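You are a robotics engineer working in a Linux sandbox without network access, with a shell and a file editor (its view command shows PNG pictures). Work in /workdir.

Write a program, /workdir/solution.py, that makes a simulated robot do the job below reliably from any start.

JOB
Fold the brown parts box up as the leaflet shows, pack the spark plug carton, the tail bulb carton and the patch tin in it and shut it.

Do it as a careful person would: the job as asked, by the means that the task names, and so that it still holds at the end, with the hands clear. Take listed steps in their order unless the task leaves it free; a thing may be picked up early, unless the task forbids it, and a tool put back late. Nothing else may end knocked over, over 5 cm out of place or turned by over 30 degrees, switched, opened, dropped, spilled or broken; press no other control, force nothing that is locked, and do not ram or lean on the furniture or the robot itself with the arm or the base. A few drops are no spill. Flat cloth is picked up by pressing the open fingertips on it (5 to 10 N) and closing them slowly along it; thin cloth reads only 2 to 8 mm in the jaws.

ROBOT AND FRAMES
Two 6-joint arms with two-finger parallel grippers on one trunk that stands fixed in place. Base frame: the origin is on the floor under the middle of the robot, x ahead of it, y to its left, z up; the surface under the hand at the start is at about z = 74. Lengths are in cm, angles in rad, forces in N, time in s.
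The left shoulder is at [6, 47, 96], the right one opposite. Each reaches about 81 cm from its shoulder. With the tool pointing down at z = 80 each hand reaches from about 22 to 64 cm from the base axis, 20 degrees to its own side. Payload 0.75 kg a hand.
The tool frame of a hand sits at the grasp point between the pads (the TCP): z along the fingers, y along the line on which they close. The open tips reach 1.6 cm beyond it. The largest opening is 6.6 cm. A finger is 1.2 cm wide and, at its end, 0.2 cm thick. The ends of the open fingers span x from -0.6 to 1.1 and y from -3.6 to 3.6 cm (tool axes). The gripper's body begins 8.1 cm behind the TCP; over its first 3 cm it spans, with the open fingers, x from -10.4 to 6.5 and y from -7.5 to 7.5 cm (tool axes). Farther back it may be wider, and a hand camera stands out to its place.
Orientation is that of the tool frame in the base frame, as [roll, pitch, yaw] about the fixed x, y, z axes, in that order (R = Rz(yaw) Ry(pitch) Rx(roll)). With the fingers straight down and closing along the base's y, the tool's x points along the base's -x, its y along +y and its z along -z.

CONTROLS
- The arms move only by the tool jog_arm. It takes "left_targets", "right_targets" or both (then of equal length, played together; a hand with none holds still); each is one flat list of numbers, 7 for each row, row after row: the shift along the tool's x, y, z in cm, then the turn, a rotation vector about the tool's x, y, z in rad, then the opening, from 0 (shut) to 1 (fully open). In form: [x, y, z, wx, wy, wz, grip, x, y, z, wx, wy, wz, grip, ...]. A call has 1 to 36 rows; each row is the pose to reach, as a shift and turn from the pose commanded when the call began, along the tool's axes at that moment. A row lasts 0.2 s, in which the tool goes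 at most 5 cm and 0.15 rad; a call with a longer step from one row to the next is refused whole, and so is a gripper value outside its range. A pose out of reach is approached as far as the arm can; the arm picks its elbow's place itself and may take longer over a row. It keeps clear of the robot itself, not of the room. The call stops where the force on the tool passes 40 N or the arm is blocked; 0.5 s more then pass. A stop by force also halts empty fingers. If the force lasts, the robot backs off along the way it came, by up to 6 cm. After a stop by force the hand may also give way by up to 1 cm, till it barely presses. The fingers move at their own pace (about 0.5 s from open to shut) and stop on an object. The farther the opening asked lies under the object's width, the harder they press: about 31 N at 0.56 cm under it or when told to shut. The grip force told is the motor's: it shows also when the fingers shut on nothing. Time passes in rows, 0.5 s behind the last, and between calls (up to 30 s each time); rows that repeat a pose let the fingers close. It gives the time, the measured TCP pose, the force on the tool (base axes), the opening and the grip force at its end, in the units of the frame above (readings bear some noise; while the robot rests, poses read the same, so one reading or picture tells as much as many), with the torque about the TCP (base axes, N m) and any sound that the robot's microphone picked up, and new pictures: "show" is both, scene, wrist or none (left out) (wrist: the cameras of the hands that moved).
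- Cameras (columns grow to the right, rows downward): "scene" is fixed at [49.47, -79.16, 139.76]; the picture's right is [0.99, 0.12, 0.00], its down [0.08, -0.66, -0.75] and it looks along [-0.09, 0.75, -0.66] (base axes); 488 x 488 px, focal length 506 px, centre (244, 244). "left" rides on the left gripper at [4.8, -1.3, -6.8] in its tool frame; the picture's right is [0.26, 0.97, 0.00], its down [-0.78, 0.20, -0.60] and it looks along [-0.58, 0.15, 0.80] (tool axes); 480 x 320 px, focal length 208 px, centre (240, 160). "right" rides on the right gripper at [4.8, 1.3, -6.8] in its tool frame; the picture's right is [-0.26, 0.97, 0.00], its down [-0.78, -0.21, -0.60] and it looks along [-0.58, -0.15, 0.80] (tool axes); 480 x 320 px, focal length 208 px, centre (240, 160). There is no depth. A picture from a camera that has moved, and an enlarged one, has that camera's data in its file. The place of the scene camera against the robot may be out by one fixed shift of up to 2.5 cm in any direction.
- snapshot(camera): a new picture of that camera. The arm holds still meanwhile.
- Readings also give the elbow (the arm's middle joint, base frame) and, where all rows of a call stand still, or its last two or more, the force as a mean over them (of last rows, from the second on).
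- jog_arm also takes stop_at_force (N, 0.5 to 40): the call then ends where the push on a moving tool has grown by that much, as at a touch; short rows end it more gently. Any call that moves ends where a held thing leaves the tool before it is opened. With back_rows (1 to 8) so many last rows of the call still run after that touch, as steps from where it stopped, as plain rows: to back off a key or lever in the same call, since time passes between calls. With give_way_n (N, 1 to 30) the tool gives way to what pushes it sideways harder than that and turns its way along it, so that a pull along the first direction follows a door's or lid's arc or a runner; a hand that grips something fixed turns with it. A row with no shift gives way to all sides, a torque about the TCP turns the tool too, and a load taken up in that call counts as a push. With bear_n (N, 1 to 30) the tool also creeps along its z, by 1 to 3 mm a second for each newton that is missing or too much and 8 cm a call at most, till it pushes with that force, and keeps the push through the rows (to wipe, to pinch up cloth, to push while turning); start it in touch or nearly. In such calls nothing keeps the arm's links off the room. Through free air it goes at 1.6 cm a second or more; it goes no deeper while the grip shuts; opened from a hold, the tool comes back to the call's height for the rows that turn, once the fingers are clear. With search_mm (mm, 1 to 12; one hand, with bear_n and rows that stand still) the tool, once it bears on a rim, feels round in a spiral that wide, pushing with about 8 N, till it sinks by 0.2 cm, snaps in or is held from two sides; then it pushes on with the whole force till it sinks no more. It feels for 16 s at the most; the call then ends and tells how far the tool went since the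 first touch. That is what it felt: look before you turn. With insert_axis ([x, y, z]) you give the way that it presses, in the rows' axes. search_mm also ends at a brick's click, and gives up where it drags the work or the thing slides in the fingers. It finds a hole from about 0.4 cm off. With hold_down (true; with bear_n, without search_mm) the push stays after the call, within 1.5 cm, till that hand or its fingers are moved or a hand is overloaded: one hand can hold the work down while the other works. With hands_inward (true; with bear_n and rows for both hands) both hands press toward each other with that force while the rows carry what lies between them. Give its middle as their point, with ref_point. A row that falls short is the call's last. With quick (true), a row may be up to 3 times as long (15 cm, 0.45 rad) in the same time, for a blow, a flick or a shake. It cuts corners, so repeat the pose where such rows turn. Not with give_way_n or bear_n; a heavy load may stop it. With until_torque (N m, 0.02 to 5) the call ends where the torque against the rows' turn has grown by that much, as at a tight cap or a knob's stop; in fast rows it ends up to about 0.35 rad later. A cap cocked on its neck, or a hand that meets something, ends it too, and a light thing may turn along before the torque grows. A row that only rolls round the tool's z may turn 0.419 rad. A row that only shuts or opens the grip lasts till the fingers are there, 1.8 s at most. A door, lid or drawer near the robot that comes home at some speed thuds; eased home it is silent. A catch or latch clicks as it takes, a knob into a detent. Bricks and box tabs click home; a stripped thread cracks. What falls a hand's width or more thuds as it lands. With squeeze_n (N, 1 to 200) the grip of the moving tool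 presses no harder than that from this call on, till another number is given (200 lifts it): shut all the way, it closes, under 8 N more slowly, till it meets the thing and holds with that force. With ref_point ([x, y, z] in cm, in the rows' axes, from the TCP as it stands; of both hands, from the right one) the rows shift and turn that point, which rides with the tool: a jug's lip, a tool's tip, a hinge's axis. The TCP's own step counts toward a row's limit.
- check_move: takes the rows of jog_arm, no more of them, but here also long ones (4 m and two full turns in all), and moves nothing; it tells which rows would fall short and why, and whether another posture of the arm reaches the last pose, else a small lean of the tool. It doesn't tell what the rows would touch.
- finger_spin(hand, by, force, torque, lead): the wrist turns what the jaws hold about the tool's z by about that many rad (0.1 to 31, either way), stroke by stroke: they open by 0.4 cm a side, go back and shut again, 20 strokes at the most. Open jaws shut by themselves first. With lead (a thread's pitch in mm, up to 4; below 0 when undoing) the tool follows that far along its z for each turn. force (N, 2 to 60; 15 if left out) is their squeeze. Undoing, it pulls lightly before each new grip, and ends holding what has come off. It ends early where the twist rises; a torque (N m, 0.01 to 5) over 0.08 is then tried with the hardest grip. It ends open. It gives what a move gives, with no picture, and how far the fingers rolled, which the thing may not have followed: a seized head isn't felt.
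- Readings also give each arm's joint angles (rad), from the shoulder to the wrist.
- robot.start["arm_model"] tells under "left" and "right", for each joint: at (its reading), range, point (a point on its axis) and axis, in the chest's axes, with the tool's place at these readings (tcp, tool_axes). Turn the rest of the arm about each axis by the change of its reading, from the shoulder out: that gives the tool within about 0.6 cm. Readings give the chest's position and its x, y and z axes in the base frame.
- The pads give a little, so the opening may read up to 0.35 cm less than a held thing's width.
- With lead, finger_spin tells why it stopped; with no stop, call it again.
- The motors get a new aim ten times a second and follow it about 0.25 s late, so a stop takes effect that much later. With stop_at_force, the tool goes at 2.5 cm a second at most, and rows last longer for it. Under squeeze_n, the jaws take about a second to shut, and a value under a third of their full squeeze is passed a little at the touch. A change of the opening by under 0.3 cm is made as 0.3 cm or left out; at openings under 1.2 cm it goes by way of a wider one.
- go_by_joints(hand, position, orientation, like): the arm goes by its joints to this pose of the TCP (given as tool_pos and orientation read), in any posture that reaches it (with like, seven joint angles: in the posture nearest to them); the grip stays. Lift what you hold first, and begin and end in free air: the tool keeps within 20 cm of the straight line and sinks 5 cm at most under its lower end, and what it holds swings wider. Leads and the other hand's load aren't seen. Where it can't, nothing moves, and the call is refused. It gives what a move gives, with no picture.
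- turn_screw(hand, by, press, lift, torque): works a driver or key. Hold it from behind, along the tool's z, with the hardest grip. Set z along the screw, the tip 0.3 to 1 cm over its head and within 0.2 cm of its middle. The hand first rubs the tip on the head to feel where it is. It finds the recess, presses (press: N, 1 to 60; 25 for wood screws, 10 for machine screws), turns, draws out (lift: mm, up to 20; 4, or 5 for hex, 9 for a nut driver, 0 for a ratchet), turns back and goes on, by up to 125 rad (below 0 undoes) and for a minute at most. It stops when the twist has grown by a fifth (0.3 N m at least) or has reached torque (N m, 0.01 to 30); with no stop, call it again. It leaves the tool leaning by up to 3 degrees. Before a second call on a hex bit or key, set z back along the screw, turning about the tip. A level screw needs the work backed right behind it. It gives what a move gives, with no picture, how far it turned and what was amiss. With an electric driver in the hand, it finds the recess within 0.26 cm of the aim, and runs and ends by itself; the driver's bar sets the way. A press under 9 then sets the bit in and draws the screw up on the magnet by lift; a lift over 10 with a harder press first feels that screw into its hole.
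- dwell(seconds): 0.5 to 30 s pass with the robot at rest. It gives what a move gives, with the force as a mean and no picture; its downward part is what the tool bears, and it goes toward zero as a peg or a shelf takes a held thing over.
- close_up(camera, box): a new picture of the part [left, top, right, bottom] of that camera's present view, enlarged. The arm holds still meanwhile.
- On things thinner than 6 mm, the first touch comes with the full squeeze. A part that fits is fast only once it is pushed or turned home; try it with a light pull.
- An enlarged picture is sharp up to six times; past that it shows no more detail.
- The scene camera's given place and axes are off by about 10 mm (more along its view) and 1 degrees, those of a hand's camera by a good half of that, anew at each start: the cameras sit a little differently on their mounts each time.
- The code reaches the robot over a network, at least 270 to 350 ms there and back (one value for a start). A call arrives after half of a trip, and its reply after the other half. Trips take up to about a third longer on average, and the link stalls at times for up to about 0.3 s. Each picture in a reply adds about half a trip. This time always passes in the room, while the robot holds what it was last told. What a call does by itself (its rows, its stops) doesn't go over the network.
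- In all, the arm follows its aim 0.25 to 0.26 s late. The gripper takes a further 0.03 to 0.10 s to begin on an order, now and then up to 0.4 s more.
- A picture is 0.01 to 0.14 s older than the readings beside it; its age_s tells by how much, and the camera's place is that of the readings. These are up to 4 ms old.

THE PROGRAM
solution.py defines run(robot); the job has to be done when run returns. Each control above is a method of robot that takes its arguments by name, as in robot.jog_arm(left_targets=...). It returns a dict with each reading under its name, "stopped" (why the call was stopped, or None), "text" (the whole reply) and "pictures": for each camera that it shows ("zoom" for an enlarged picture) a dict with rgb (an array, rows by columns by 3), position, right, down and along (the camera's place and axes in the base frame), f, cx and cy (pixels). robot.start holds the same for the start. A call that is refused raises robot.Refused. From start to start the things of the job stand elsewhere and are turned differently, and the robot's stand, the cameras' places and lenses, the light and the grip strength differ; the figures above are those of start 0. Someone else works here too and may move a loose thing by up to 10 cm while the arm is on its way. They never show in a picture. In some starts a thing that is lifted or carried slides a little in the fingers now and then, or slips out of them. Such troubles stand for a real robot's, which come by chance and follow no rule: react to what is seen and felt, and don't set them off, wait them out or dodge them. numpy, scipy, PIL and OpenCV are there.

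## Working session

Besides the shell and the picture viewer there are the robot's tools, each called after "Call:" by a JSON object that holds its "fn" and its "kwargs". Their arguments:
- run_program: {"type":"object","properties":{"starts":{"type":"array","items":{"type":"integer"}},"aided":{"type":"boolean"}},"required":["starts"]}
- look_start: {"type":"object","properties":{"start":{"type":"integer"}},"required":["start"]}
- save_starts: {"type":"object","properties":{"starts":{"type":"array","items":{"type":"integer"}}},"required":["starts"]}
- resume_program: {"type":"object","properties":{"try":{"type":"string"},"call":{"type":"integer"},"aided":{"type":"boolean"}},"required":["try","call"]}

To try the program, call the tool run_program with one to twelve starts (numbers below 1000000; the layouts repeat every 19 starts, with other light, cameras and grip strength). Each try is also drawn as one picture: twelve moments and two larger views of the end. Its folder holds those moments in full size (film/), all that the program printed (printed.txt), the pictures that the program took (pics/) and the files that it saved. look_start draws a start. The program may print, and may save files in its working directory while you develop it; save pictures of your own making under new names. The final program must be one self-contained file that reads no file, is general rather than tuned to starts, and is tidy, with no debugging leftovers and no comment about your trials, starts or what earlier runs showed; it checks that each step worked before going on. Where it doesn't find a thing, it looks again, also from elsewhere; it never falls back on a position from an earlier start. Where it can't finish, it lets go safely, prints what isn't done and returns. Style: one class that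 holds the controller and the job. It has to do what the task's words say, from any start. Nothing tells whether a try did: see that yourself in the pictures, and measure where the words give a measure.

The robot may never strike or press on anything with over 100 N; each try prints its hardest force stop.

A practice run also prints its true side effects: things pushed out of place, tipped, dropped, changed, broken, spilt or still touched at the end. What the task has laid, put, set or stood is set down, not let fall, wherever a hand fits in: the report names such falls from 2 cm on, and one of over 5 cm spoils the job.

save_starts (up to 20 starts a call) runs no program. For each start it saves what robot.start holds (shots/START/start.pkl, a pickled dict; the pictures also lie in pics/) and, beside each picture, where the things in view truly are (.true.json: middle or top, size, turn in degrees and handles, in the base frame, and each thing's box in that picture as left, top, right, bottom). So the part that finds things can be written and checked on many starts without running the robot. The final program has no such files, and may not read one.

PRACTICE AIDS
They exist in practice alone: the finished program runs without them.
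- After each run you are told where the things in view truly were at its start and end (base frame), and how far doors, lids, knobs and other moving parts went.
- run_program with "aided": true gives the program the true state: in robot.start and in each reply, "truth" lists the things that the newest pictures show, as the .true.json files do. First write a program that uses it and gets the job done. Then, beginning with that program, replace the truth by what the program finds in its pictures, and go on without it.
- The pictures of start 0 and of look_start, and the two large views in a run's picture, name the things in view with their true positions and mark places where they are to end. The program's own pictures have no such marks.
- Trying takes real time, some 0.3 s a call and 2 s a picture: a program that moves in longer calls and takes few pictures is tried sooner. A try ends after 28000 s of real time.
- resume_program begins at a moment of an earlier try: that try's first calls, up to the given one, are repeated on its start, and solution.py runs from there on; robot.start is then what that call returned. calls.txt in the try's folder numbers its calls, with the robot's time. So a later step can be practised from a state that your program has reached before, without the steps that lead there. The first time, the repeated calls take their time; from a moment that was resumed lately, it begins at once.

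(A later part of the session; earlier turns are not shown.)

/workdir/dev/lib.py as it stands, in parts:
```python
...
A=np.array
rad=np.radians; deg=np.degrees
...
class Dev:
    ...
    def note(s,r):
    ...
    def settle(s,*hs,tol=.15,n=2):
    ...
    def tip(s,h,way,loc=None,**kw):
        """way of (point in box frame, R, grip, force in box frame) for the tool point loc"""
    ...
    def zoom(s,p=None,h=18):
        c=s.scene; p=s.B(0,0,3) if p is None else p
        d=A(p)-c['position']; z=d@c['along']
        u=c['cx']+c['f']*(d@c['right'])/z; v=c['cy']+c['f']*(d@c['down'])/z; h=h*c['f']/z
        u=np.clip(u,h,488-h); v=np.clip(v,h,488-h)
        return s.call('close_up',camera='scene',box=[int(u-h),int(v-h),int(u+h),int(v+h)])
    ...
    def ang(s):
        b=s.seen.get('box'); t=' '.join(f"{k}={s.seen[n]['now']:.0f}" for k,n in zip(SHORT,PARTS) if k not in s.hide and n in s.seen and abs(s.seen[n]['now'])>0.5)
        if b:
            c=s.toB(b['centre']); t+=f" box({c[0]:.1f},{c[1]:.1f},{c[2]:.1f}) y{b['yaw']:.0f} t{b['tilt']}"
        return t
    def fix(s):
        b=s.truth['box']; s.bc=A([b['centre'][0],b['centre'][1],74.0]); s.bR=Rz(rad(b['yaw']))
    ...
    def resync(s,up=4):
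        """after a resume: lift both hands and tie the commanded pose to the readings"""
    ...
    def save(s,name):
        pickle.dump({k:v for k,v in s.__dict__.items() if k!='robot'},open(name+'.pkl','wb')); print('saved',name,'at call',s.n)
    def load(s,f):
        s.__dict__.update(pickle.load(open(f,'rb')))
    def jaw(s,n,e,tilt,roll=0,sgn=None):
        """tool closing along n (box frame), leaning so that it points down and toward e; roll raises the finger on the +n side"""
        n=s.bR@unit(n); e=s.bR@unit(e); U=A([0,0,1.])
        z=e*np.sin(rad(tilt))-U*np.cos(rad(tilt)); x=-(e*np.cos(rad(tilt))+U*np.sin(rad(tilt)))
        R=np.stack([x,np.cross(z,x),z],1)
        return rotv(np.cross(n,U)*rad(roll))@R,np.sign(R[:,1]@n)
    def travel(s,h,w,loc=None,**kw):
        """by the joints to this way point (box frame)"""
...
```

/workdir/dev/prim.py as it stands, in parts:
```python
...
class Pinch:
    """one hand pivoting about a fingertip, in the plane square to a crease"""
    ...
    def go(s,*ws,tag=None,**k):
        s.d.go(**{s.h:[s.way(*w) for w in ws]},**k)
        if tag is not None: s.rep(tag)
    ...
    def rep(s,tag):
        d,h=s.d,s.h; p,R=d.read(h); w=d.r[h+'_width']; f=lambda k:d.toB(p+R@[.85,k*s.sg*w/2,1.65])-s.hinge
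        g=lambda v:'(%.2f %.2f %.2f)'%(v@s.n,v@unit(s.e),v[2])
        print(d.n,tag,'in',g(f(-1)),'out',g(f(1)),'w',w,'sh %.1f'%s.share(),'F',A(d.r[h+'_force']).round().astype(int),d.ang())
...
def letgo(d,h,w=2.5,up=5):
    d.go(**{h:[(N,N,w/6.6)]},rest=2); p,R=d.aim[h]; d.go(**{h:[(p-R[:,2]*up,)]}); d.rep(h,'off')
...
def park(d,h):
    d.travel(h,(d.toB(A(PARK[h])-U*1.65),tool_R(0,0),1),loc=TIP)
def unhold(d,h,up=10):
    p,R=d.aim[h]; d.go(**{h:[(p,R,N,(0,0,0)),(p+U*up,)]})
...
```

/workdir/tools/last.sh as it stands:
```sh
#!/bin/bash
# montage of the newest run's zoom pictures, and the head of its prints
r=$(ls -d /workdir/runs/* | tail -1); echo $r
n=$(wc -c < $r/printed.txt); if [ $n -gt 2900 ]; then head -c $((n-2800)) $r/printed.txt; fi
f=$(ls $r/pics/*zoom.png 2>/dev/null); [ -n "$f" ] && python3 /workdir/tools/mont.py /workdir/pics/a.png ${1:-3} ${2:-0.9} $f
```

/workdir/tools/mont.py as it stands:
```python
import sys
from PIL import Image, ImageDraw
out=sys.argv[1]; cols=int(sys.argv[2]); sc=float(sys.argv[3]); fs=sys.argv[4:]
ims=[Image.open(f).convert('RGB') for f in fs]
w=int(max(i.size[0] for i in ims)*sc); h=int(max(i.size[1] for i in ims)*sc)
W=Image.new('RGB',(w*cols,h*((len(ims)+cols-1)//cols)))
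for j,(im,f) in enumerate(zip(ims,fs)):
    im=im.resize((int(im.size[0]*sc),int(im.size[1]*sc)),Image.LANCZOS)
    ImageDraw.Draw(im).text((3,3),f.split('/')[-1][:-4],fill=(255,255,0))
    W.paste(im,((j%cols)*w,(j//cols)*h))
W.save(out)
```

```bash
cd /workdir; cat > dev/e17.py <<'E'
def run(robot):
    d=Dev(robot); d.load('/workdir/runs/052_start11/peeled.pkl'); d.fix(); d.hide=('Rbe','Lbe')
    k=Pinch(d,'left',(-.2,-7.65,0),(0,-1,0),(-1,0,0),8); k.side=1
    ro=-42; pol=lambda a,r,w:(r*np.cos(rad(a)),.15+r*np.sin(rad(a)),ro,w)
    k.go((11.8,.7,ro,3.5),step=.7,tag='low'); 
    k.go((9.8,.7,ro,3.5),step=.7,tag='under'); d.zoom()
    k.go(*[pol(a,9.3,3.5) for a in(10,20,30)],step=1,tag='30')
    k.go(*[pol(a,9.1,3.5) for a in(40,50,60,70,80,90,97)],step=1,tag='up'); d.zoom()
    k.go(*[pol(a,9.1,3.5) for a in(80,65,50,40)],(13,5,ro,3.5),tag='off'); d.fix(); d.save('free')
    k.side=-1; w=5.5; ro=-48
    k.go((8.5,6.5,ro,w),tag='out'); d.settle('left')
    k.go(*[pol(a,9,w) for a in(50,60,70,80,90,100)],step=1,tag='100')
    def two(T,L): v=A(L)-T; return (*T,deg(np.arctan2(v[1],v[0])),np.hypot(*v))
    k.go(two((-2.85,8.1),(.6,4.1)),step=.7,tag='45')
    k.go(two((-3.7,6.75),(.5,3.6)),step=.7,turn=.07,tag='70')
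    k.go(two((-3.9,5.45),(.5,3.3)),step=.7,turn=.07,tag='90'); d.zoom()
    k.go(two((-3.5,3.8),(.5,2.8)),step=.7,turn=.07,tag='120')
    k.go(two((-2.6,2.75),(.5,2.5)),step=.7,turn=.07,tag='145'); d.zoom()
    k.side=0
    k.go((-.33,2.1,0,1,0,0),rest=4,squeeze_n=200,tag='pinch'); d.zoom()
    letgo(d,'left',3,6); d.zoom(); d.save('front')
E
cat dev/lib.py dev/prim.py dev/e17.py > solution.py
```

```text
(no output)
```

Call:
{"fn": "resume_program", "kwargs": {"try": "052_start11", "call": 132, "aided": true}}

```text
start 11: the program ran to its end; ended at 484 s after 22 calls; force stops 0; side effects: none; picture: runs/053_start11/film.png
truly, at the start (base frame, cm): brown parts box middle [44.5, 6.3, 74.1], turned 180.0 degrees; spark plug carton middle [37.9, 43.3, 75.2], turned -113.0 degrees; brown parts box inside top [44.5, 6.1, 74.3], turned 180.0 degrees; tail bulb carton middle [64.9, 19.1, 75.3], turned 61.0 degrees; patch tin middle [54.6, -40.4, 75.0], turned -101.0 degrees; brown parts box right lid wing middle [33.2, -13.9, 74.1], turned to 0.0 degrees (shut 90.0, open 0.0); brown parts box right back ear middle [32.2, -3.8, 74.1], turned to 0.0 degrees (shut 90.0, open 0.0); brown parts box lid middle [44.3, -13.6, 74.1], turned to 0.0 degrees (shut 90.0, open 0.0); brown parts box right front ear middle [32.3, 16.6, 74.1], turned to -0.0 degrees (shut 90.0, open 0.0); brown parts box back wall middle [44.4, -3.9, 74.1], turned to -0.0 degrees (shut 90.0, open 0.0); brown parts box inner wall middle [44.6, 22.3, 74.1], turned to -0.0 degrees (shut 90.0, open 0.0); brown parts box lid flap middle [44.3, -22.9, 74.1], turned to 0.0 degrees (shut 90.0, open 0.0); brown parts box wall top middle [44.6, 19.4, 74.1], turned to -0.0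 degrees (shut 90.0, open 0.0); brown parts box front wall middle [44.5, 16.5, 74.1], turned to -0.0 degrees (shut 90.0, open 0.0); brown parts box right side middle [32.3, 6.4, 74.1], turned to 0.0 degrees (shut 90.0, open 0.0); brown parts box left lid wing middle [55.5, -14.0, 74.1], turned to 0.0 degrees (shut 90.0, open 0.0)
truly, at the end (base frame, cm): brown parts box middle [36.3, -0.3, 74.2], turned -177.0 degrees; spark plug carton middle [37.9, 43.3, 75.2], turned -113.0 degrees; brown parts box inside top [36.3, -0.4, 74.3], turned -177.0 degrees; tail bulb carton middle [64.9, 19.1, 75.3], turned 61.0 degrees; patch tin middle [54.6, -40.4, 75.0], turned -101.0 degrees; brown parts box inner wall middle [35.9, 8.5, 80.5], turned to 31.9 degrees (shut 90.0, open 0.0); brown parts box wall top middle [35.8, 10.4, 78.5], turned to 54.7 degrees (shut 90.0, open 0.0); brown parts box front wall middle [35.8, 9.0, 76.2], turned to 51.8 degrees (shut 90.0, open 0.0); brown parts box back wall middle [36.8, -10.5, 74.2], turned to 0.0 degrees (shut 90.0, open 0.0); brown parts box left back ear middle [43.6, -7.3, 76.8], turned to 87.3 degrees (shut 90.0, open 0.0); brown parts box right back ear middle [29.6, -8.0, 77.0], turned to 87.7 degrees (shut 90.0, open 0.0); brown parts box left front ear middle [42.8, 7.5, 76.8], turned to 88.5 degrees (shut 90.0, open 0.0); brown parts box right front ear middle [28.9, 6.8, 77.0], turned to 88.3 degrees (shut 90.0, open 0.0); brown parts box left side middle [46.1, 0.2, 76.7], turned to 87.1 degrees (shut 90.0, open 0.0); brown parts box right side middle [26.4, -0.8, 76.7], turned to 83.5 degrees (shut 90.0, open 0.0); brown parts box lid middle [37.3, -20.2, 74.1], turned to -0.0 degrees (shut 90.0, open 0.0)
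truly, parts that move: brown parts box right lid wing turns from 90 (shut) to 0 (open) degrees: 0 at the start, 0 to 0.1 on the way, 0.1 at the end; brown parts box right back ear turns from 90 (shut) to 0 (open) degrees: 0 at the start, 0 to 87.8 on the way, 87.7 at the end; brown parts box lid turns from 90 (shut) to 0 (open) degrees: 0 at the start, -0.1 to 0.1 on the way, -0 at the end; brown parts box right front ear turns from 90 (shut) to 0 (open) degrees: -0 at the start, -0 to 98.7 on the way, 88.3 at the end; brown parts box back wall turns from 90 (shut) to 0 (open) degrees: -0 at the start, -0 to 0.3 on the way, 0 at the end; brown parts box inner wall turns from 90 (shut) to 0 (open) degrees: -0 at the start, -1.2 to 62.8 on the way, 31.9 at the end; brown parts box lid flap turns from 90 (shut) to 0 (open) degrees: 0 at the start, 0 to 0 on the way, 0 at the end; brown parts box wall top turns from 90 (shut) to 0 (open) degrees: -0 at the start, -0 to 96.8 on the way, 54.7 at the end
133 low in (9.25 0.03 3.04) out (11.95 -0.00 0.60) w 3.64 sh 0.3 F [-2  1  1] Ls=87 Rfe=88 Lfe=88 top=14 in=-1 box(0.1,-0.0,0.1) y-179 t0
134 under in (7.24 0.05 3.06) out (9.95 0.04 0.63) w 3.64 sh 0.2 F [-2  2  2] Ls=87 Rfe=88 Lfe=88 top=14 in=-1 box(0.1,-0.0,0.1) y-179 t0
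136 30 in (5.63 -0.09 6.87) out (8.35 -0.11 4.46) w 3.64 sh 0.1 F [ 1  0 -4] Rs=83 Ls=87 Rfe=88 Lfe=88 fw=15 top=24 in=5 box(0.1,-0.0,0.1) y-179 t0
137 up in (-3.34 0.35 11.41) out (-0.83 0.34 9.16) w 3.37 sh 0.7 F [-2  4  2] Rs=83 Ls=87 Rfe=88 Lfe=89 fw=82 top=26 in=7 box(0.1,-0.0,0.1) y-179 t0
139 off in (10.33 0.09 7.13) out (12.83 0.09 4.87) w 3.37 sh 1.0 F [ 2 -1 -2] Rs=83 Ls=87 Rfe=88 Lfe=88 fw=35 top=15 in=1 box(0.1,-0.0,0.1) y-179 t0
saved free at call 139
140 out in (8.48 -0.04 6.35) out (12.15 -0.02 2.29) w 5.47 sh 0.9 F [0 0 2] Rs=83 Ls=87 Rfe=88 Lfe=88 fw=35 top=15 in=1 box(0.0,0.0,0.1) y-179 t0
141 100 in (-1.38 0.23 9.02) out (2.28 0.20 4.95) w 5.47 sh 0.2 F [-1  3  2] Rs=83 Ls=87 Rfe=90 Lfe=90 fw=90 top=21 in=3 box(0.0,0.0,0.1) y-179 t0
142 45 in (-2.60 0.30 8.10) out (0.77 0.29 4.18) w 5.17 sh 0.3 F [-2  5  4] Rs=83 Ls=87 Rfe=93 Lfe=92 fw=91 top=35 in=10 box(0.0,0.0,0.1) y-179 t0
143 70 in (-3.52 0.27 7.03) out (0.60 0.25 3.91) w 5.17 sh -0.0 F [-3  5  4] Rs=84 Ls=87 Rfe=96 Lfe=101 fw=91 top=54 in=11 box(0.0,0.0,0.1) y-179 t0
144 90 in (-3.93 0.28 5.76) out (0.44 0.28 3.62) w 4.86 sh -0.3 F [-4  6  6] Rs=86 Ls=87 Rfe=99 Lfe=100 fw=91 top=71 in=14 box(0.0,0.0,0.1) y-179 t0
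146 120 in (-3.81 0.21 4.47) out (0.10 0.20 3.44) w 4.05 sh -0.3 F [-3  3  7] Rs=88 Ls=88 Rfe=97 Lfe=97 fw=91 top=75 in=34 box(0.0,0.0,0.1) y-179 t0
STOPPED stopped in row 4 (left hand): the held thing left the tool; the commanded pose is now the measured one
148 145 in (-2.79 0.59 3.83) out (0.39 0.56 3.49) w 3.2 sh -2.9 F [-4 10 15] Rs=90 Ls=90 Rfe=90 Lfe=90 fw=90 top=97 in=29 box(-0.1,0.1,0.1) y-179 t0
150 pinch in (-1.60 1.10 3.71) out (-0.21 1.06 3.64) w 1.39 sh -9.6 F [-3 13 15] Rs=90 Ls=90 Rfe=90 Lfe=90 fw=89 top=97 in=63 box(-0.6,0.4,0.2) y-180 t0
153 off l [ 0.64 -7.34  7.92] err [-0.   -0.03 -0.13] F [-1  1 -2] Rs=84 Ls=87 Rfe=88 Lfe=88 fw=52 top=55 in=32 box(0.1,0.3,0.2) y-177 t0
saved front at call 154
```

```bash
cd /workdir; tools/last.sh 3 0.9
```

```text
/workdir/runs/053_start11
```

View /workdir/pics/a.png

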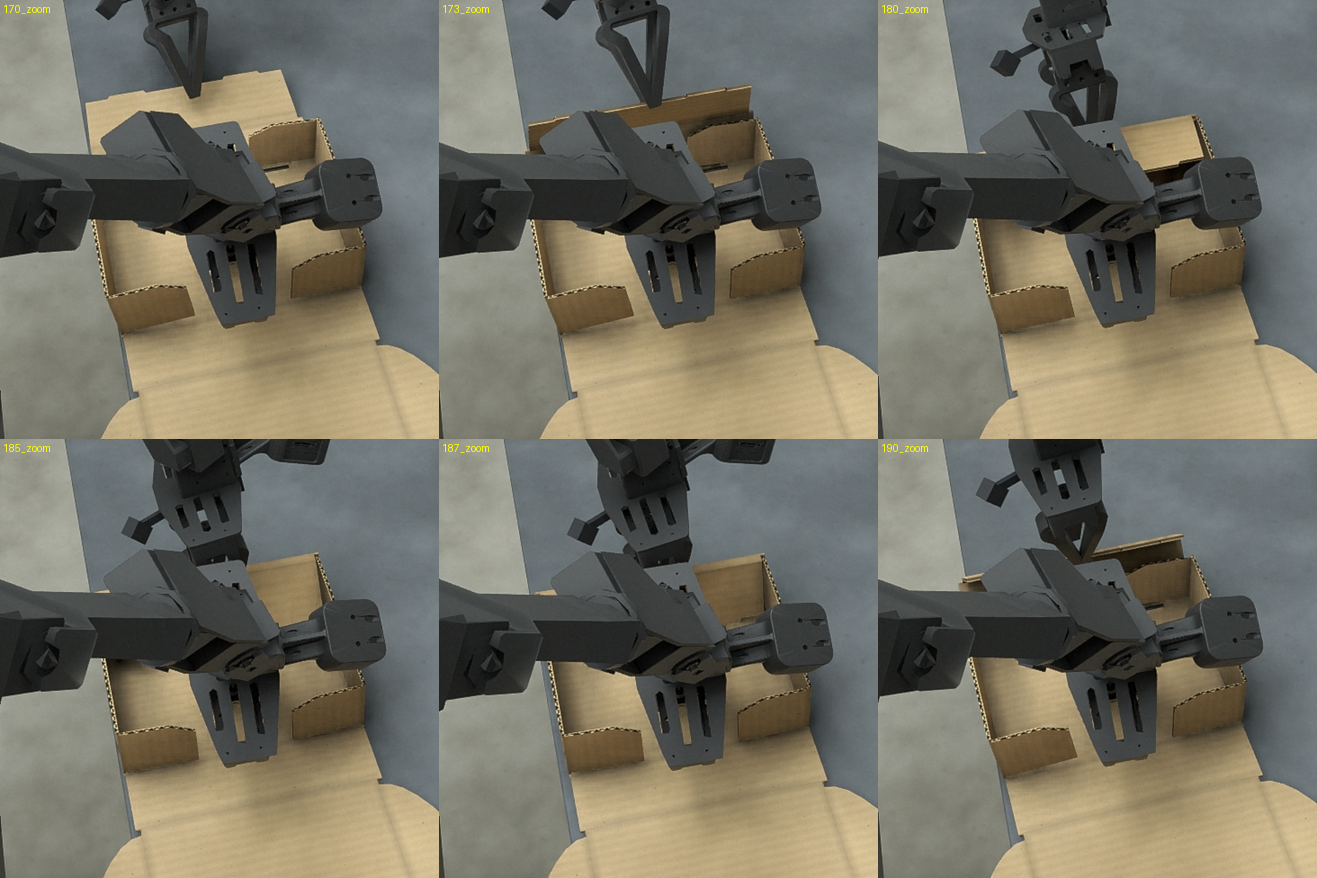

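```bash
cd /workdir; cat > dev/e17.py <<'E'
def run(robot):
    d=Dev(robot); d.load('/workdir/runs/053_start11/free.pkl'); d.fix(); d.hide=('Rbe','Lbe')
    k=Pinch(d,'left',(-.2,-7.65,0),(0,-1,0),(-1,0,0),8)
    pol=lambda a,r,w:(r*np.cos(rad(a)),.15+r*np.sin(rad(a)),ro,w)
    k.side=-1; w=5.5; ro=-48
    k.go((8.5,6.5,ro,w),tag='out'); d.settle('left')
    k.go(*[pol(a,9,w) for a in(50,60,70,80,90,100)],step=1,tag='100')
    def two(T,L): v=A(L)-T; return (*T,deg(np.arctan2(v[1],v[0])),np.hypot(*v))
    k.go(two((-2.85,8.1),(.6,4.1)),step=.7,tag='45')
    k.go(two((-3.7,6.75),(.5,3.6)),step=.7,turn=.07,tag='70')
    k.go(two((-3.9,5.45),(.5,3.3)),step=.7,turn=.07,tag='90')
    k.go(two((-3.5,3.8),(.5,2.8)),step=.7,turn=.07,tag='120')
    p,R=d.aim['right']; d.go(right=[(p,R,N,(0,0,0)),(p-R[:,2]*12,)]); park(d,'right'); k.rep('alone'); d.zoom(); d.save('half')
    k.go(two((-2.6,2.75),(.5,2.5)),step=.7,turn=.07,tag='145'); d.zoom()
    k.side=0
    k.go((-.33,2.1,0,2,0,.3),rest=3,squeeze_n=200,tag='pinch'); d.zoom()
    k.go((-.33,2.1,0,1,0,0),rest=4,squeeze_n=200,tag='pinch'); d.zoom()
    letgo(d,'left',3,6); d.zoom(); d.save('front')
E
cat dev/lib.py dev/prim.py dev/e17.py > solution.py
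```

```text
(no output)
```

Call:
{"fn": "resume_program", "kwargs": {"try": "053_start11", "call": 139, "aided": true}}

```text
start 11: the program ran to its end; ended at 494 s after 19 calls; force stops 0; side effects: kit box front is still touched; kit box inner is still touched; picture: runs/054_start11/film.png
truly, at the start (base frame, cm): brown parts box middle [44.5, 6.3, 74.1], turned 180.0 degrees; spark plug carton middle [37.9, 43.3, 75.2], turned -113.0 degrees; brown parts box inside top [44.5, 6.1, 74.3], turned 180.0 degrees; tail bulb carton middle [64.9, 19.1, 75.3], turned 61.0 degrees; patch tin middle [54.6, -40.4, 75.0], turned -101.0 degrees; brown parts box right lid wing middle [33.2, -13.9, 74.1], turned to 0.0 degrees (shut 90.0, open 0.0); brown parts box right back ear middle [32.2, -3.8, 74.1], turned to 0.0 degrees (shut 90.0, open 0.0); brown parts box lid middle [44.3, -13.6, 74.1], turned to 0.0 degrees (shut 90.0, open 0.0); brown parts box right front ear middle [32.3, 16.6, 74.1], turned to -0.0 degrees (shut 90.0, open 0.0); brown parts box back wall middle [44.4, -3.9, 74.1], turned to -0.0 degrees (shut 90.0, open 0.0); brown parts box inner wall middle [44.6, 22.3, 74.1], turned to -0.0 degrees (shut 90.0, open 0.0); brown parts box lid flap middle [44.3, -22.9, 74.1], turned to 0.0 degrees (shut 90.0, open 0.0); brown parts box wall top middle [44.6, 19.4, 74.1], turned to -0.0 degrees (shut 90.0, open 0.0); brown parts box front wall middle [44.5, 16.5, 74.1], turned to -0.0 degrees (shut 90.0, open 0.0); brown parts box right side middle [32.3, 6.4, 74.1], turned to 0.0 degrees (shut 90.0, open 0.0); brown parts box left lid wing middle [55.5, -14.0, 74.1], turned to 0.0 degrees (shut 90.0, open 0.0)
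truly, at the end (base frame, cm): brown parts box middle [35.7, 1.6, 78.2], turned -179.0 degrees; spark plug carton middle [37.9, 43.3, 75.2], turned -113.0 degrees; brown parts box inside top [35.7, 1.4, 78.3], turned -179.0 degrees; tail bulb carton middle [64.9, 19.1, 75.3], turned 61.0 degrees; patch tin middle [54.6, -40.4, 75.0], turned -101.0 degrees; brown parts box wall top middle [35.6, 8.2, 84.5], turned to 87.2 degrees (shut 90.0, open 0.0); brown parts box inner wall middle [35.6, 6.5, 82.3], turned to 53.2 degrees (shut 90.0, open 0.0); brown parts box front wall middle [35.6, 8.9, 82.0], turned to 87.5 degrees (shut 90.0, open 0.0); brown parts box left front ear middle [42.4, 8.5, 81.9], turned to 89.4 degrees (shut 90.0, open 0.0); brown parts box right front ear middle [28.9, 8.3, 81.9], turned to 89.4 degrees (shut 90.0, open 0.0); brown parts box left side middle [45.4, 1.3, 80.7], turned to 89.4 degrees (shut 90.0, open 0.0); brown parts box right side middle [26.1, 1.0, 80.7], turned to 89.4 degrees (shut 90.0, open 0.0); brown parts box left back ear middle [42.7, -6.1, 79.6], turned to 87.1 degrees (shut 90.0, open 0.0); brown parts box right back ear middle [29.0, -6.3, 79.6], turned to 87.5 degrees (shut 90.0, open 0.0); brown parts box back wall middle [35.9, -8.5, 76.7], turned to 1.2 degrees (shut 90.0, open 0.0); brown parts box lid middle [36.0, -18.1, 75.5], turned to 1.1 degrees (shut 90.0, open 0.0)
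truly, parts that move: brown parts box right lid wing turns from 90 (shut) to 0 (open) degrees: 0 at the start, 0 to 0.1 on the way, 0.1 at the end; brown parts box right back ear turns from 90 (shut) to 0 (open) degrees: 0 at the start, 0 to 87.8 on the way, 87.5 at the end; brown parts box lid turns from 90 (shut) to 0 (open) degrees: 0 at the start, 0 to 1.1 on the way, 1.1 at the end; brown parts box right front ear turns from 90 (shut) to 0 (open) degrees: -0 at the start, -0 to 96.5 on the way, 89.4 at the end; brown parts box back wall turns from 90 (shut) to 0 (open) degrees: -0 at the start, -0 to 1.2 on the way, 1.2 at the end; brown parts box inner wall turns from 90 (shut) to 0 (open) degrees: -0 at the start, -1.2 to 65.1 on the way, 53.2 at the end; brown parts box lid flap turns from 90 (shut) to 0 (open) degrees: 0 at the start, 0 to 0 on the way, 0 at the end; brown parts box wall top turns from 90 (shut) to 0 (open) degrees: -0 at the start, -0 to 97.3 on the way, 87.2 at the end
140 out in (8.48 -0.04 6.35) out (12.15 -0.02 2.29) w 5.47 sh 0.9 F [0 0 0] Rs=83 Ls=87 Lfe=88 fw=35 top=15 in=1 box(0.0,0.0,0.1) y-179 t0
141 100 in (-1.27 0.25 8.97) out (2.39 0.23 4.90) w 5.47 sh 0.1 F [-2  4  2] Rs=83 Ls=87 Lfe=90 fw=89 top=21 in=3 box(0.0,0.0,0.1) y-179 t0
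142 45 in (-2.65 0.31 8.14) out (0.73 0.30 4.22) w 5.17 sh 0.4 F [-2  4  4] Rs=83 Ls=87 Lfe=91 fw=91 top=36 in=10 box(0.0,0.0,0.1) y-179 t0
143 70 in (-3.50 0.23 7.05) out (0.57 0.24 3.94) w 5.13 sh -0.0 F [-2  5  4] Rs=84 Ls=87 Lfe=99 fw=91 top=54 in=11 box(0.0,0.0,0.1) y-179 t0
144 90 in (-3.91 0.31 5.80) out (0.40 0.32 3.64) w 4.83 sh -0.0 F [-3  4  6] Rs=86 Ls=87 Lfe=98 fw=91 top=73 in=13 box(0.0,0.0,0.1) y-179 t0
145 120 in (-3.79 0.25 4.47) out (0.13 0.25 3.42) w 4.05 sh -0.6 F [-2  4  6] Rs=89 Ls=89 Lfe=96 fw=91 top=80 in=28 box(0.0,0.0,0.1) y-179 t0
147 alone in (-3.87 0.17 4.39) out (0.05 0.18 3.35) w 4.05 sh -0.3 F [-3  3  5] Rs=90 Ls=89 Lfe=96 fw=91 top=84 in=26 box(0.0,0.0,0.1) y-179 t0
saved half at call 148
149 145 in (-3.22 0.17 3.41) out (0.10 0.17 3.07) w 3.33 sh -0.4 F [-2  1  6] Rs=90 Ls=90 Rfe=91 Lfe=91 fw=89 top=97 in=31 box(0.0,0.1,0.1) y-179 t0
STOPPED stopped in row 3 (left hand): the held thing left the tool; the commanded pose is now the measured one
152 pinch in (-1.87 0.12 2.64) out (0.00 0.11 2.62) w 1.87 sh -0.1 F [-1  1  8] Rs=90 Ls=90 Rfe=90 Lfe=90 fw=89 top=97 in=63 box(0.0,0.2,0.1) y-180 t0
154 pinch in (-1.80 0.12 2.61) out (-0.03 0.11 2.59) w 1.77 sh -2.0 F [-2  2  7] Rs=90 Ls=90 Rfe=90 Lfe=90 fw=89 top=95 in=65 box(0.0,0.2,0.1) y-180 t0
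157 off l [ 0.47 -7.49  7.67] err [-0.18 -0.15 -0.38] F [ 0  1 -3] Rs=89 Ls=89 Rfe=89 Lfe=89 fw=88 top=87 in=53 bw=1 lid=1 box(0.7,-1.6,4.2) y-179 t9
saved front at call 158
```

```bash
cd /workdir; tools/last.sh 3 0.9
```

```text
/workdir/runs/054_start11
```

View /workdir/pics/a.png

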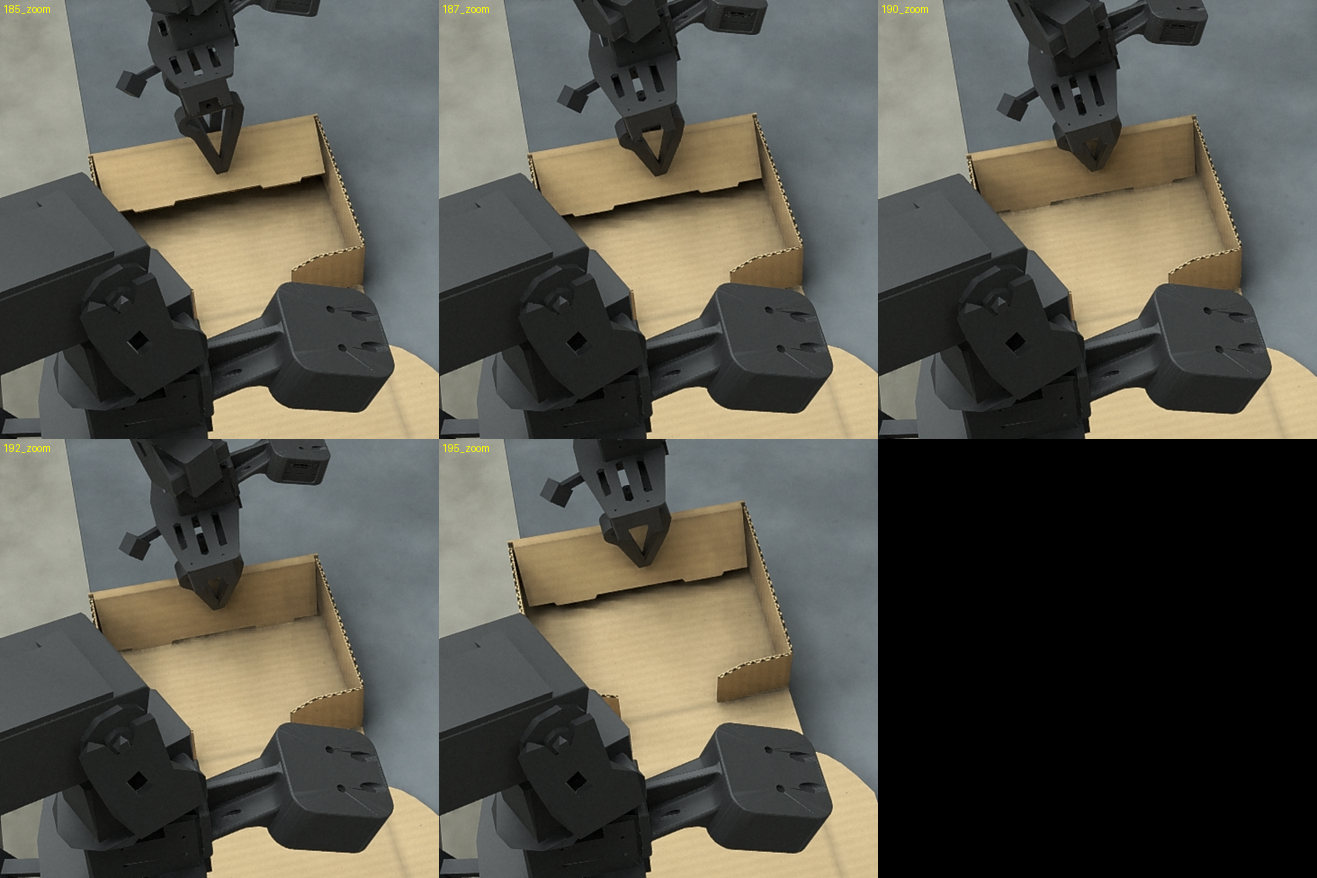

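```bash
cd /workdir; cat > dev/e17.py <<'E'
def run(robot):
    d=Dev(robot); d.load('/workdir/runs/054_start11/half.pkl'); d.fix(); d.hide=('Rbe','Lbe')
    k=Pinch(d,'left',(-.2,-7.65,0),(0,-1,0),(-1,0,0),8); k.side=-1
    def two(T,L): v=A(L)-T; return (*T,deg(np.arctan2(v[1],v[0])),np.hypot(*v))
    k.go(two((-4.1,2.7),(.4,2.3)),step=.7,turn=.07,tag='a')
    k.go(two((-3.5,1.6),(.4,1.5)),step=.7,turn=.07,tag='b')
    k.go(two((-2.5,.9),(.4,.9)),step=.7,turn=.07,tag='c'); d.zoom()
    k.side=0
    k.go((-.7,.8,0,2,0,.3),rest=3,squeeze_n=200,tag='pinch')
    k.go((-.33,.8,0,1,0,0),rest=4,squeeze_n=200,tag='pinch'); print(d.r['left_finger_force']); d.zoom(); d.save('pinched')
    k.go((-.33,.8,8,1,0,0),rest=2,tag='roll')
    k.go((-.33,.8,-8,1,0,0),rest=2,tag='roll')
    k.go((-.33,.8,0,1,0,0),rest=2,tag='roll'); d.zoom()
    d.go(left=[(N,N,.8)],rest=3); k.rep('open'); d.zoom()
E
cat dev/lib.py dev/prim.py dev/e17.py > solution.py
```

```text
(no output)
```

Call:
{"fn": "resume_program", "kwargs": {"try": "054_start11", "call": 148, "aided": true}}

```text
start 11: the program ran to its end; ended at 501 s after 14 calls; force stops 0; side effects: none; picture: runs/055_start11/film.png
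truly, at the start (base frame, cm): brown parts box middle [44.5, 6.3, 74.1], turned 180.0 degrees; spark plug carton middle [37.9, 43.3, 75.2], turned -113.0 degrees; brown parts box inside top [44.5, 6.1, 74.3], turned 180.0 degrees; tail bulb carton middle [64.9, 19.1, 75.3], turned 61.0 degrees; patch tin middle [54.6, -40.4, 75.0], turned -101.0 degrees; brown parts box right lid wing middle [33.2, -13.9, 74.1], turned to 0.0 degrees (shut 90.0, open 0.0); brown parts box right back ear middle [32.2, -3.8, 74.1], turned to 0.0 degrees (shut 90.0, open 0.0); brown parts box lid middle [44.3, -13.6, 74.1], turned to 0.0 degrees (shut 90.0, open 0.0); brown parts box right front ear middle [32.3, 16.6, 74.1], turned to -0.0 degrees (shut 90.0, open 0.0); brown parts box back wall middle [44.4, -3.9, 74.1], turned to -0.0 degrees (shut 90.0, open 0.0); brown parts box inner wall middle [44.6, 22.3, 74.1], turned to -0.0 degrees (shut 90.0, open 0.0); brown parts box lid flap middle [44.3, -22.9, 74.1], turned to 0.0 degrees (shut 90.0, open 0.0); brown parts box wall top middle [44.6, 19.4, 74.1], turned to -0.0 degrees (shut 90.0, open 0.0); brown parts box front wall middle [44.5, 16.5, 74.1], turned to -0.0 degrees (shut 90.0, open 0.0); brown parts box right side middle [32.3, 6.4, 74.1], turned to 0.0 degrees (shut 90.0, open 0.0); brown parts box left lid wing middle [55.5, -14.0, 74.1], turned to 0.0 degrees (shut 90.0, open 0.0)
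truly, at the end (base frame, cm): brown parts box middle [36.5, -0.1, 74.2], turned -179.0 degrees; spark plug carton middle [37.9, 43.3, 75.2], turned -113.0 degrees; brown parts box inside top [36.5, -0.3, 74.3], turned -179.0 degrees; tail bulb carton middle [64.9, 19.1, 75.3], turned 61.0 degrees; patch tin middle [54.6, -40.4, 75.0], turned -101.0 degrees; brown parts box front wall middle [36.3, 7.6, 76.7], turned to 89.8 degrees (shut 90.0, open 0.0); brown parts box inner wall middle [36.3, 6.9, 77.0], turned to 108.5 degrees (shut 90.0, open 0.0); brown parts box wall top middle [36.3, 7.2, 79.4], turned to 69.8 degrees (shut 90.0, open 0.0); brown parts box left front ear middle [43.1, 7.4, 76.8], turned to 89.6 degrees (shut 90.0, open 0.0); brown parts box right front ear middle [29.5, 7.1, 76.8], turned to 89.6 degrees (shut 90.0, open 0.0); brown parts box left side middle [46.2, 0.1, 76.7], turned to 88.4 degrees (shut 90.0, open 0.0); brown parts box right side middle [26.8, -0.4, 76.7], turned to 88.4 degrees (shut 90.0, open 0.0); brown parts box left back ear middle [43.6, -7.4, 76.8], turned to 87.1 degrees (shut 90.0, open 0.0); brown parts box right back ear middle [29.8, -7.7, 76.8], turned to 87.5 degrees (shut 90.0, open 0.0); brown parts box back wall middle [36.8, -10.3, 74.2], turned to -0.1 degrees (shut 90.0, open 0.0); brown parts box lid middle [37.0, -20.0, 74.1], turned to 0.1 degrees (shut 90.0, open 0.0)
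truly, parts that move: brown parts box right lid wing turns from 90 (shut) to 0 (open) degrees: 0 at the start, 0 to 0.1 on the way, 0.1 at the end; brown parts box right back ear turns from 90 (shut) to 0 (open) degrees: 0 at the start, 0 to 87.8 on the way, 87.5 at the end; brown parts box lid turns from 90 (shut) to 0 (open) degrees: 0 at the start, -0.1 to 0.1 on the way, 0.1 at the end; brown parts box right front ear turns from 90 (shut) to 0 (open) degrees: -0 at the start, -0 to 96.5 on the way, 89.6 at the end; brown parts box back wall turns from 90 (shut) to 0 (open) degrees: -0 at the start, -1.5 to 0.2 on the way, -0.1 at the end; brown parts box inner wall turns from 90 (shut) to 0 (open) degrees: -0 at the start, -0 to 109.6 on the way, 108.5 at the end; brown parts box lid flap turns from 90 (shut) to 0 (open) degrees: 0 at the start, 0 to 0 on the way, 0 at the end; brown parts box wall top turns from 90 (shut) to 0 (open) degrees: -0 at the start, -0 to 98.2 on the way, 69.8 at the end
149 a in (-4.37 0.31 3.07) out (0.17 0.30 2.62) w 4.56 sh -0.2 F [-2  3  3] Rs=90 Ls=90 Rfe=93 Lfe=93 fw=91 top=96 in=26 box(0.0,0.1,0.1) y-179 t0
STOPPED stopped in row 3 (left hand): the held thing left the tool; the commanded pose is now the measured one
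151 b in (-3.55 0.29 2.01) out (0.19 0.28 1.89) w 3.74 sh 0.7 F [-1  1  6] Rs=90 Ls=90 Rfe=92 Lfe=92 fw=90 top=98 in=40 box(0.0,0.1,0.1) y-179 t0
152 c in (-2.76 0.24 1.21) out (0.10 0.23 1.19) w 2.86 sh -0.2 F [-2  2  6] Rs=90 Ls=90 Rfe=91 Lfe=91 fw=90 top=98 in=56 box(0.0,0.1,0.1) y-179 t0
154 pinch in (-2.15 0.13 1.15) out (0.06 0.12 1.12) w 2.21 sh -0.1 F [ 2 -5  1] Rs=90 Ls=90 Rfe=90 Lfe=90 fw=89 top=91 in=71 box(0.1,0.1,0.1) y-179 t0
155 pinch in (-1.60 0.12 1.19) out (0.03 0.11 1.17) w 1.63 sh -1.9 F [ 2 -4  2] Rs=89 Ls=90 Rfe=90 Lfe=90 fw=89 top=77 in=92 box(0.1,0.1,0.2) y-179 t0
25.6
saved pinched at call 156
157 roll in (-1.32 0.21 1.05) out (0.17 0.19 1.24) w 1.5 sh -3.6 F [-2  4  7] Rs=88 Ls=89 Rfe=91 Lfe=91 fw=90 top=70 in=103 box(0.0,0.1,0.2) y-180 t0
158 roll in (-0.88 0.24 1.17) out (-0.07 0.24 1.05) w 0.82 sh 1.5 F [ 2 -2  0] Rs=88 Ls=88 Rfe=90 Lfe=90 fw=90 top=71 in=110 bw=-2 box(0.0,0.2,1.3) y-179 t8
159 roll in (-0.83 0.19 1.08) out (-0.01 0.19 1.07) w 0.82 sh 0.6 F [-3  4 10] Rs=88 Ls=88 Rfe=90 Lfe=90 fw=90 top=71 in=109 box(-0.1,0.1,0.2) y-179 t0
161 open in (-2.92 0.05 0.52) out (2.32 0.04 0.54) w 5.24 sh 0.2 F [-2  2  1] Rs=88 Ls=88 Rfe=90 Lfe=90 fw=90 top=70 in=108 box(-0.1,0.1,0.2) y-179 t0
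```

```bash
cd /workdir; tools/last.sh 2 1.0; tail -15 runs/055_start11/calls.txt | cut -c1-300
```

```text
/workdir/runs/055_start11
148 480.7 s close_up
149 482.6 s jog_arm
150 484.8 s jog_arm
151 485.9 s jog_arm
152 487.3 s jog_arm
153 487.7 s close_up
154 490.1 s jog_arm
155 491.9 s jog_arm
156 492.3 s close_up
157 494.2 s jog_arm
158 496.1 s jog_arm
159 497.8 s jog_arm
160 498.2 s close_up
161 500.4 s jog_arm
162 500.8 s close_up
```

View /workdir/pics/a.png

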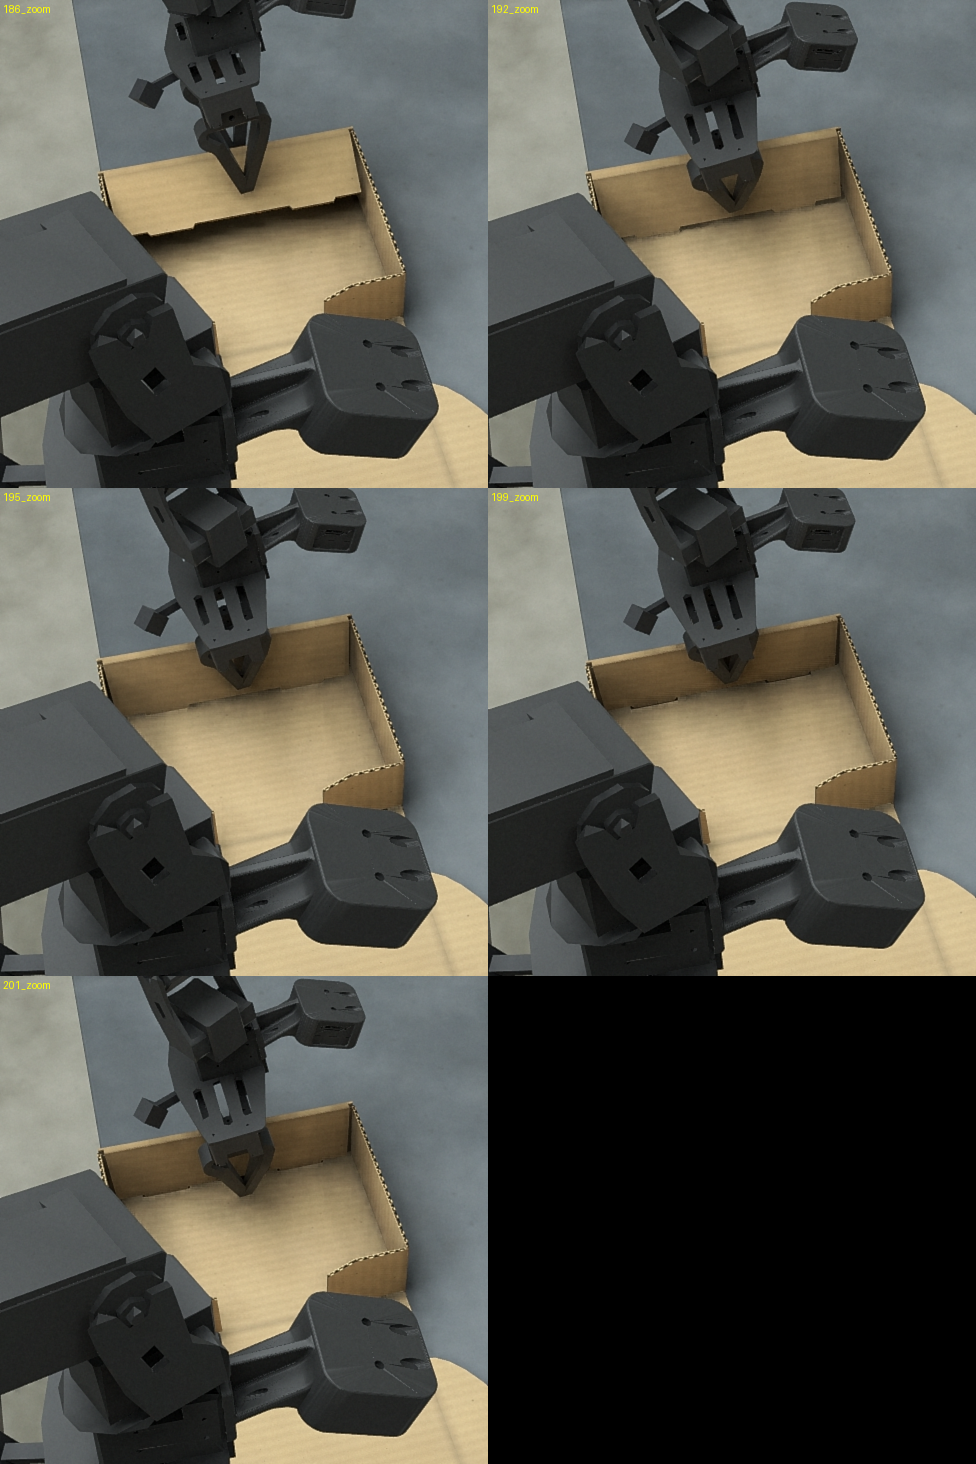

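```bash
cd /workdir; cat > dev/e18.py <<'E'
def run(robot):
    d=Dev(robot); d.load('/workdir/runs/055_start11/pinched.pkl'); d.note(robot.start); d.fix(); d.hide=('Rbe','Lbe')
    d.resync(8); d.fix(); print(d.ang()); d.n=162+1
    R,_=d.jaw((1,0,0),(0,1,0),10)
    d.travel('left',((0,-7.2,9),R,.6),loc=TIP); d.tip('left',[((0,-7.2,6.3),R)]); d.settle('left'); d.rep('left','over')
    for P in(5,10,15,20):
        d.tip('left',[((0,-7.2,5.5),R,N,(0,0,-P))],step=.4,rest=2); d.rep('left','press')
    print(d.r['text']); d.zoom()
    unhold(d,'left',8); d.rep('left','off'); d.zoom(); d.save('front')
E
cat dev/lib.py dev/prim.py dev/e18.py > solution.py
```

```text
(no output)
```

Call:
{"fn": "resume_program", "kwargs": {"try": "055_start11", "call": 162, "aided": true}}

```text
start 11: the program ran to its end; ended at 521 s after 12 calls; force stops 0; side effects: none; picture: runs/056_start11/film.png
truly, at the start (base frame, cm): brown parts box middle [44.5, 6.3, 74.1], turned 180.0 degrees; spark plug carton middle [37.9, 43.3, 75.2], turned -113.0 degrees; brown parts box inside top [44.5, 6.1, 74.3], turned 180.0 degrees; tail bulb carton middle [64.9, 19.1, 75.3], turned 61.0 degrees; patch tin middle [54.6, -40.4, 75.0], turned -101.0 degrees; brown parts box right lid wing middle [33.2, -13.9, 74.1], turned to 0.0 degrees (shut 90.0, open 0.0); brown parts box right back ear middle [32.2, -3.8, 74.1], turned to 0.0 degrees (shut 90.0, open 0.0); brown parts box lid middle [44.3, -13.6, 74.1], turned to 0.0 degrees (shut 90.0, open 0.0); brown parts box right front ear middle [32.3, 16.6, 74.1], turned to -0.0 degrees (shut 90.0, open 0.0); brown parts box back wall middle [44.4, -3.9, 74.1], turned to -0.0 degrees (shut 90.0, open 0.0); brown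 parts box inner wall middle [44.6, 22.3, 74.1], turned to -0.0 degrees (shut 90.0, open 0.0); brown parts box lid flap middle [44.3, -22.9, 74.1], turned to 0.0 degrees (shut 90.0, open 0.0); brown parts box wall top middle [44.6, 19.4, 74.1], turned to -0.0 degrees (shut 90.0, open 0.0); brown parts box front wall middle [44.5, 16.5, 74.1], turned to -0.0 degrees (shut 90.0, open 0.0); brown parts box right side middle [32.3, 6.4, 74.1], turned to 0.0 degrees (shut 90.0, open 0.0); brown parts box left lid wing middle [55.5, -14.0, 74.1], turned to 0.0 degrees (shut 90.0, open 0.0)
truly, at the end (base frame, cm): brown parts box middle [36.5, -0.1, 74.2], turned -179.0 degrees; brown parts box inside top [36.5, -0.3, 74.3], turned -179.0 degrees; tail bulb carton middle [64.9, 19.1, 75.3], turned 61.0 degrees; patch tin middle [54.6, -40.4, 75.0], turned -101.0 degrees; brown parts box wall top middle [36.3, 7.2, 79.4], turned to 70.0 degrees (shut 90.0, open 0.0); brown parts box inner wall middle [36.4, 6.8, 77.0], turned to 107.9 degrees (shut 90.0, open 0.0); brown parts box front wall middle [36.3, 7.5, 76.7], turned to 89.7 degrees (shut 90.0, open 0.0); brown parts box left front ear middle [43.1, 7.4, 76.8], turned to 89.6 degrees (shut 90.0, open 0.0); brown parts box left side middle [46.3, 0.1, 76.7], turned to 88.4 degrees (shut 90.0, open 0.0); brown parts box right back ear middle [29.9, -7.8, 76.8], turned to 87.5 degrees (shut 90.0, open 0.0); brown parts box left back ear middle [43.6, -7.4, 76.8], turned to 87.1 degrees (shut 90.0, open 0.0); brown parts box back wall middle [36.8, -10.4, 74.1], turned to -0.0 degrees (shut 90.0, open 0.0); brown parts box lid middle [37.0, -20.1, 74.1], turned to 0.0 degrees (shut 90.0, open 0.0); brown parts box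 right lid wing middle [25.9, -20.7, 74.2], turned to 0.1 degrees (shut 90.0, open 0.0); brown parts box left lid wing middle [48.2, -20.1, 74.2], turned to 0.4 degrees (shut 90.0, open 0.0); brown parts box lid flap middle [37.3, -29.3, 74.2], turned to 0.0 degrees (shut 90.0, open 0.0)
truly, parts that move: brown parts box right lid wing turns from 90 (shut) to 0 (open) degrees: 0 at the start, 0 to 0.1 on the way, 0.1 at the end; brown parts box right back ear turns from 90 (shut) to 0 (open) degrees: 0 at the start, 0 to 87.8 on the way, 87.5 at the end; brown parts box lid turns from 90 (shut) to 0 (open) degrees: 0 at the start, -0.4 to 0.1 on the way, 0 at the end; brown parts box right front ear turns from 90 (shut) to 0 (open) degrees: -0 at the start, -0 to 89.6 on the way, 89.6 at the end; brown parts box back wall turns from 90 (shut) to 0 (open) degrees: -0 at the start, -1.5 to 0.2 on the way, -0 at the end; brown parts box inner wall turns from 90 (shut) to 0 (open) degrees: -0 at the start, -0 to 109.6 on the way, 107.9 at the end; brown parts box lid flap turns from 90 (shut) to 0 (open) degrees: 0 at the start, 0 to 0 on the way, 0 at the end; brown parts box wall top turns from 90 (shut) to 0 (open) degrees: -0 at the start, -0 to 98.2 on the way, 70 at the end
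Rs=88 Ls=88 Rfe=90 Lfe=90 fw=90 top=70 in=108 box(0.0,0.0,0.2) y-179 t0
167 over l [-0.   -7.21  6.12] err [-0.   -0.02 -0.18] F [-1  2  0] Rs=88 Ls=88 Rfe=90 Lfe=90 fw=90 top=70 in=108 box(0.0,0.0,0.2) y-179 t0
168 press l [ 0.05 -7.25  5.68] err [ 0.05 -0.06  0.18] F [ 1 -2 11] Rs=88 Ls=88 Rfe=90 Lfe=90 fw=90 top=70 in=108 box(0.0,0.0,0.1) y-179 t0
169 press l [ 0.11 -7.3   5.63] err [ 0.11 -0.1   0.13] F [ 0 -1 15] Rs=88 Ls=88 Rfe=90 Lfe=90 fw=90 top=70 in=108 box(0.0,0.0,0.1) y-179 t0
170 press l [ 0.07 -7.34  5.62] err [ 0.07 -0.14  0.12] F [ 0  0 20] Rs=88 Ls=88 Rfe=90 Lfe=90 fw=90 top=70 in=108 box(0.0,0.0,0.1) y-179 t0
171 press l [ 0.07 -7.34  5.62] err [ 0.07 -0.14  0.12] F [-1  1 25] Rs=88 Ls=88 Rfe=90 Lfe=90 fw=90 top=70 in=108 box(0.0,0.0,0.2) y-179 t0
clock: 517.2
left_tool_pos: [36.01, 6.75, 80.88]
left_orientation: [3.088, 0.147, 1.562]
left_force: [0.6, -0.5, 22.7]
left_mean force: [0.61, -0.56, 24.74]
left_ft_torque: [-0.16, -0.49, 0.05]
left_width: 3.98
left_finger_force: 1.0
left_joint angles: [0.911, 0.614, 0.0, 1.538, 0.063, 0.841, -0.703]
left_elbow: [19.61, 29.48, 117.14]
right_tool_pos: [26.59, -37.72, 107.36]
right_orientation: [-3.129, 0.038, 3.11]
right_force: [0.2, 0.9, -1.3]
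right_mean force: [0.49, -0.07, -0.24]
right_ft_torque: [0.02, -0.07, 0.01]
right_width: 6.56
right_finger_force: 0.0
right_joint angles: [0.449, -0.459, 0.0, 1.969, -0.028, 1.602, 0.478]
right_elbow: [-1.2, -50.42, 125.49]
left joints allow a turn about the tool's z of: [2.269, -3.665]
chest position: [-0.02, 0.0, 95.99]
chest axes: [[1.0, 0.0, 0.0003], [0.0, 1.0, 0.0001], [-0.0003, -0.0001, 1.0]]
173 off l [ 0.05 -7.12 13.56] err [0.05 0.07 0.06] F [-1  0 -2] Ls=88 Lfe=90 fw=90 top=70 in=108 box(0.0,0.0,0.2) y-179 t0
saved front at call 174
```

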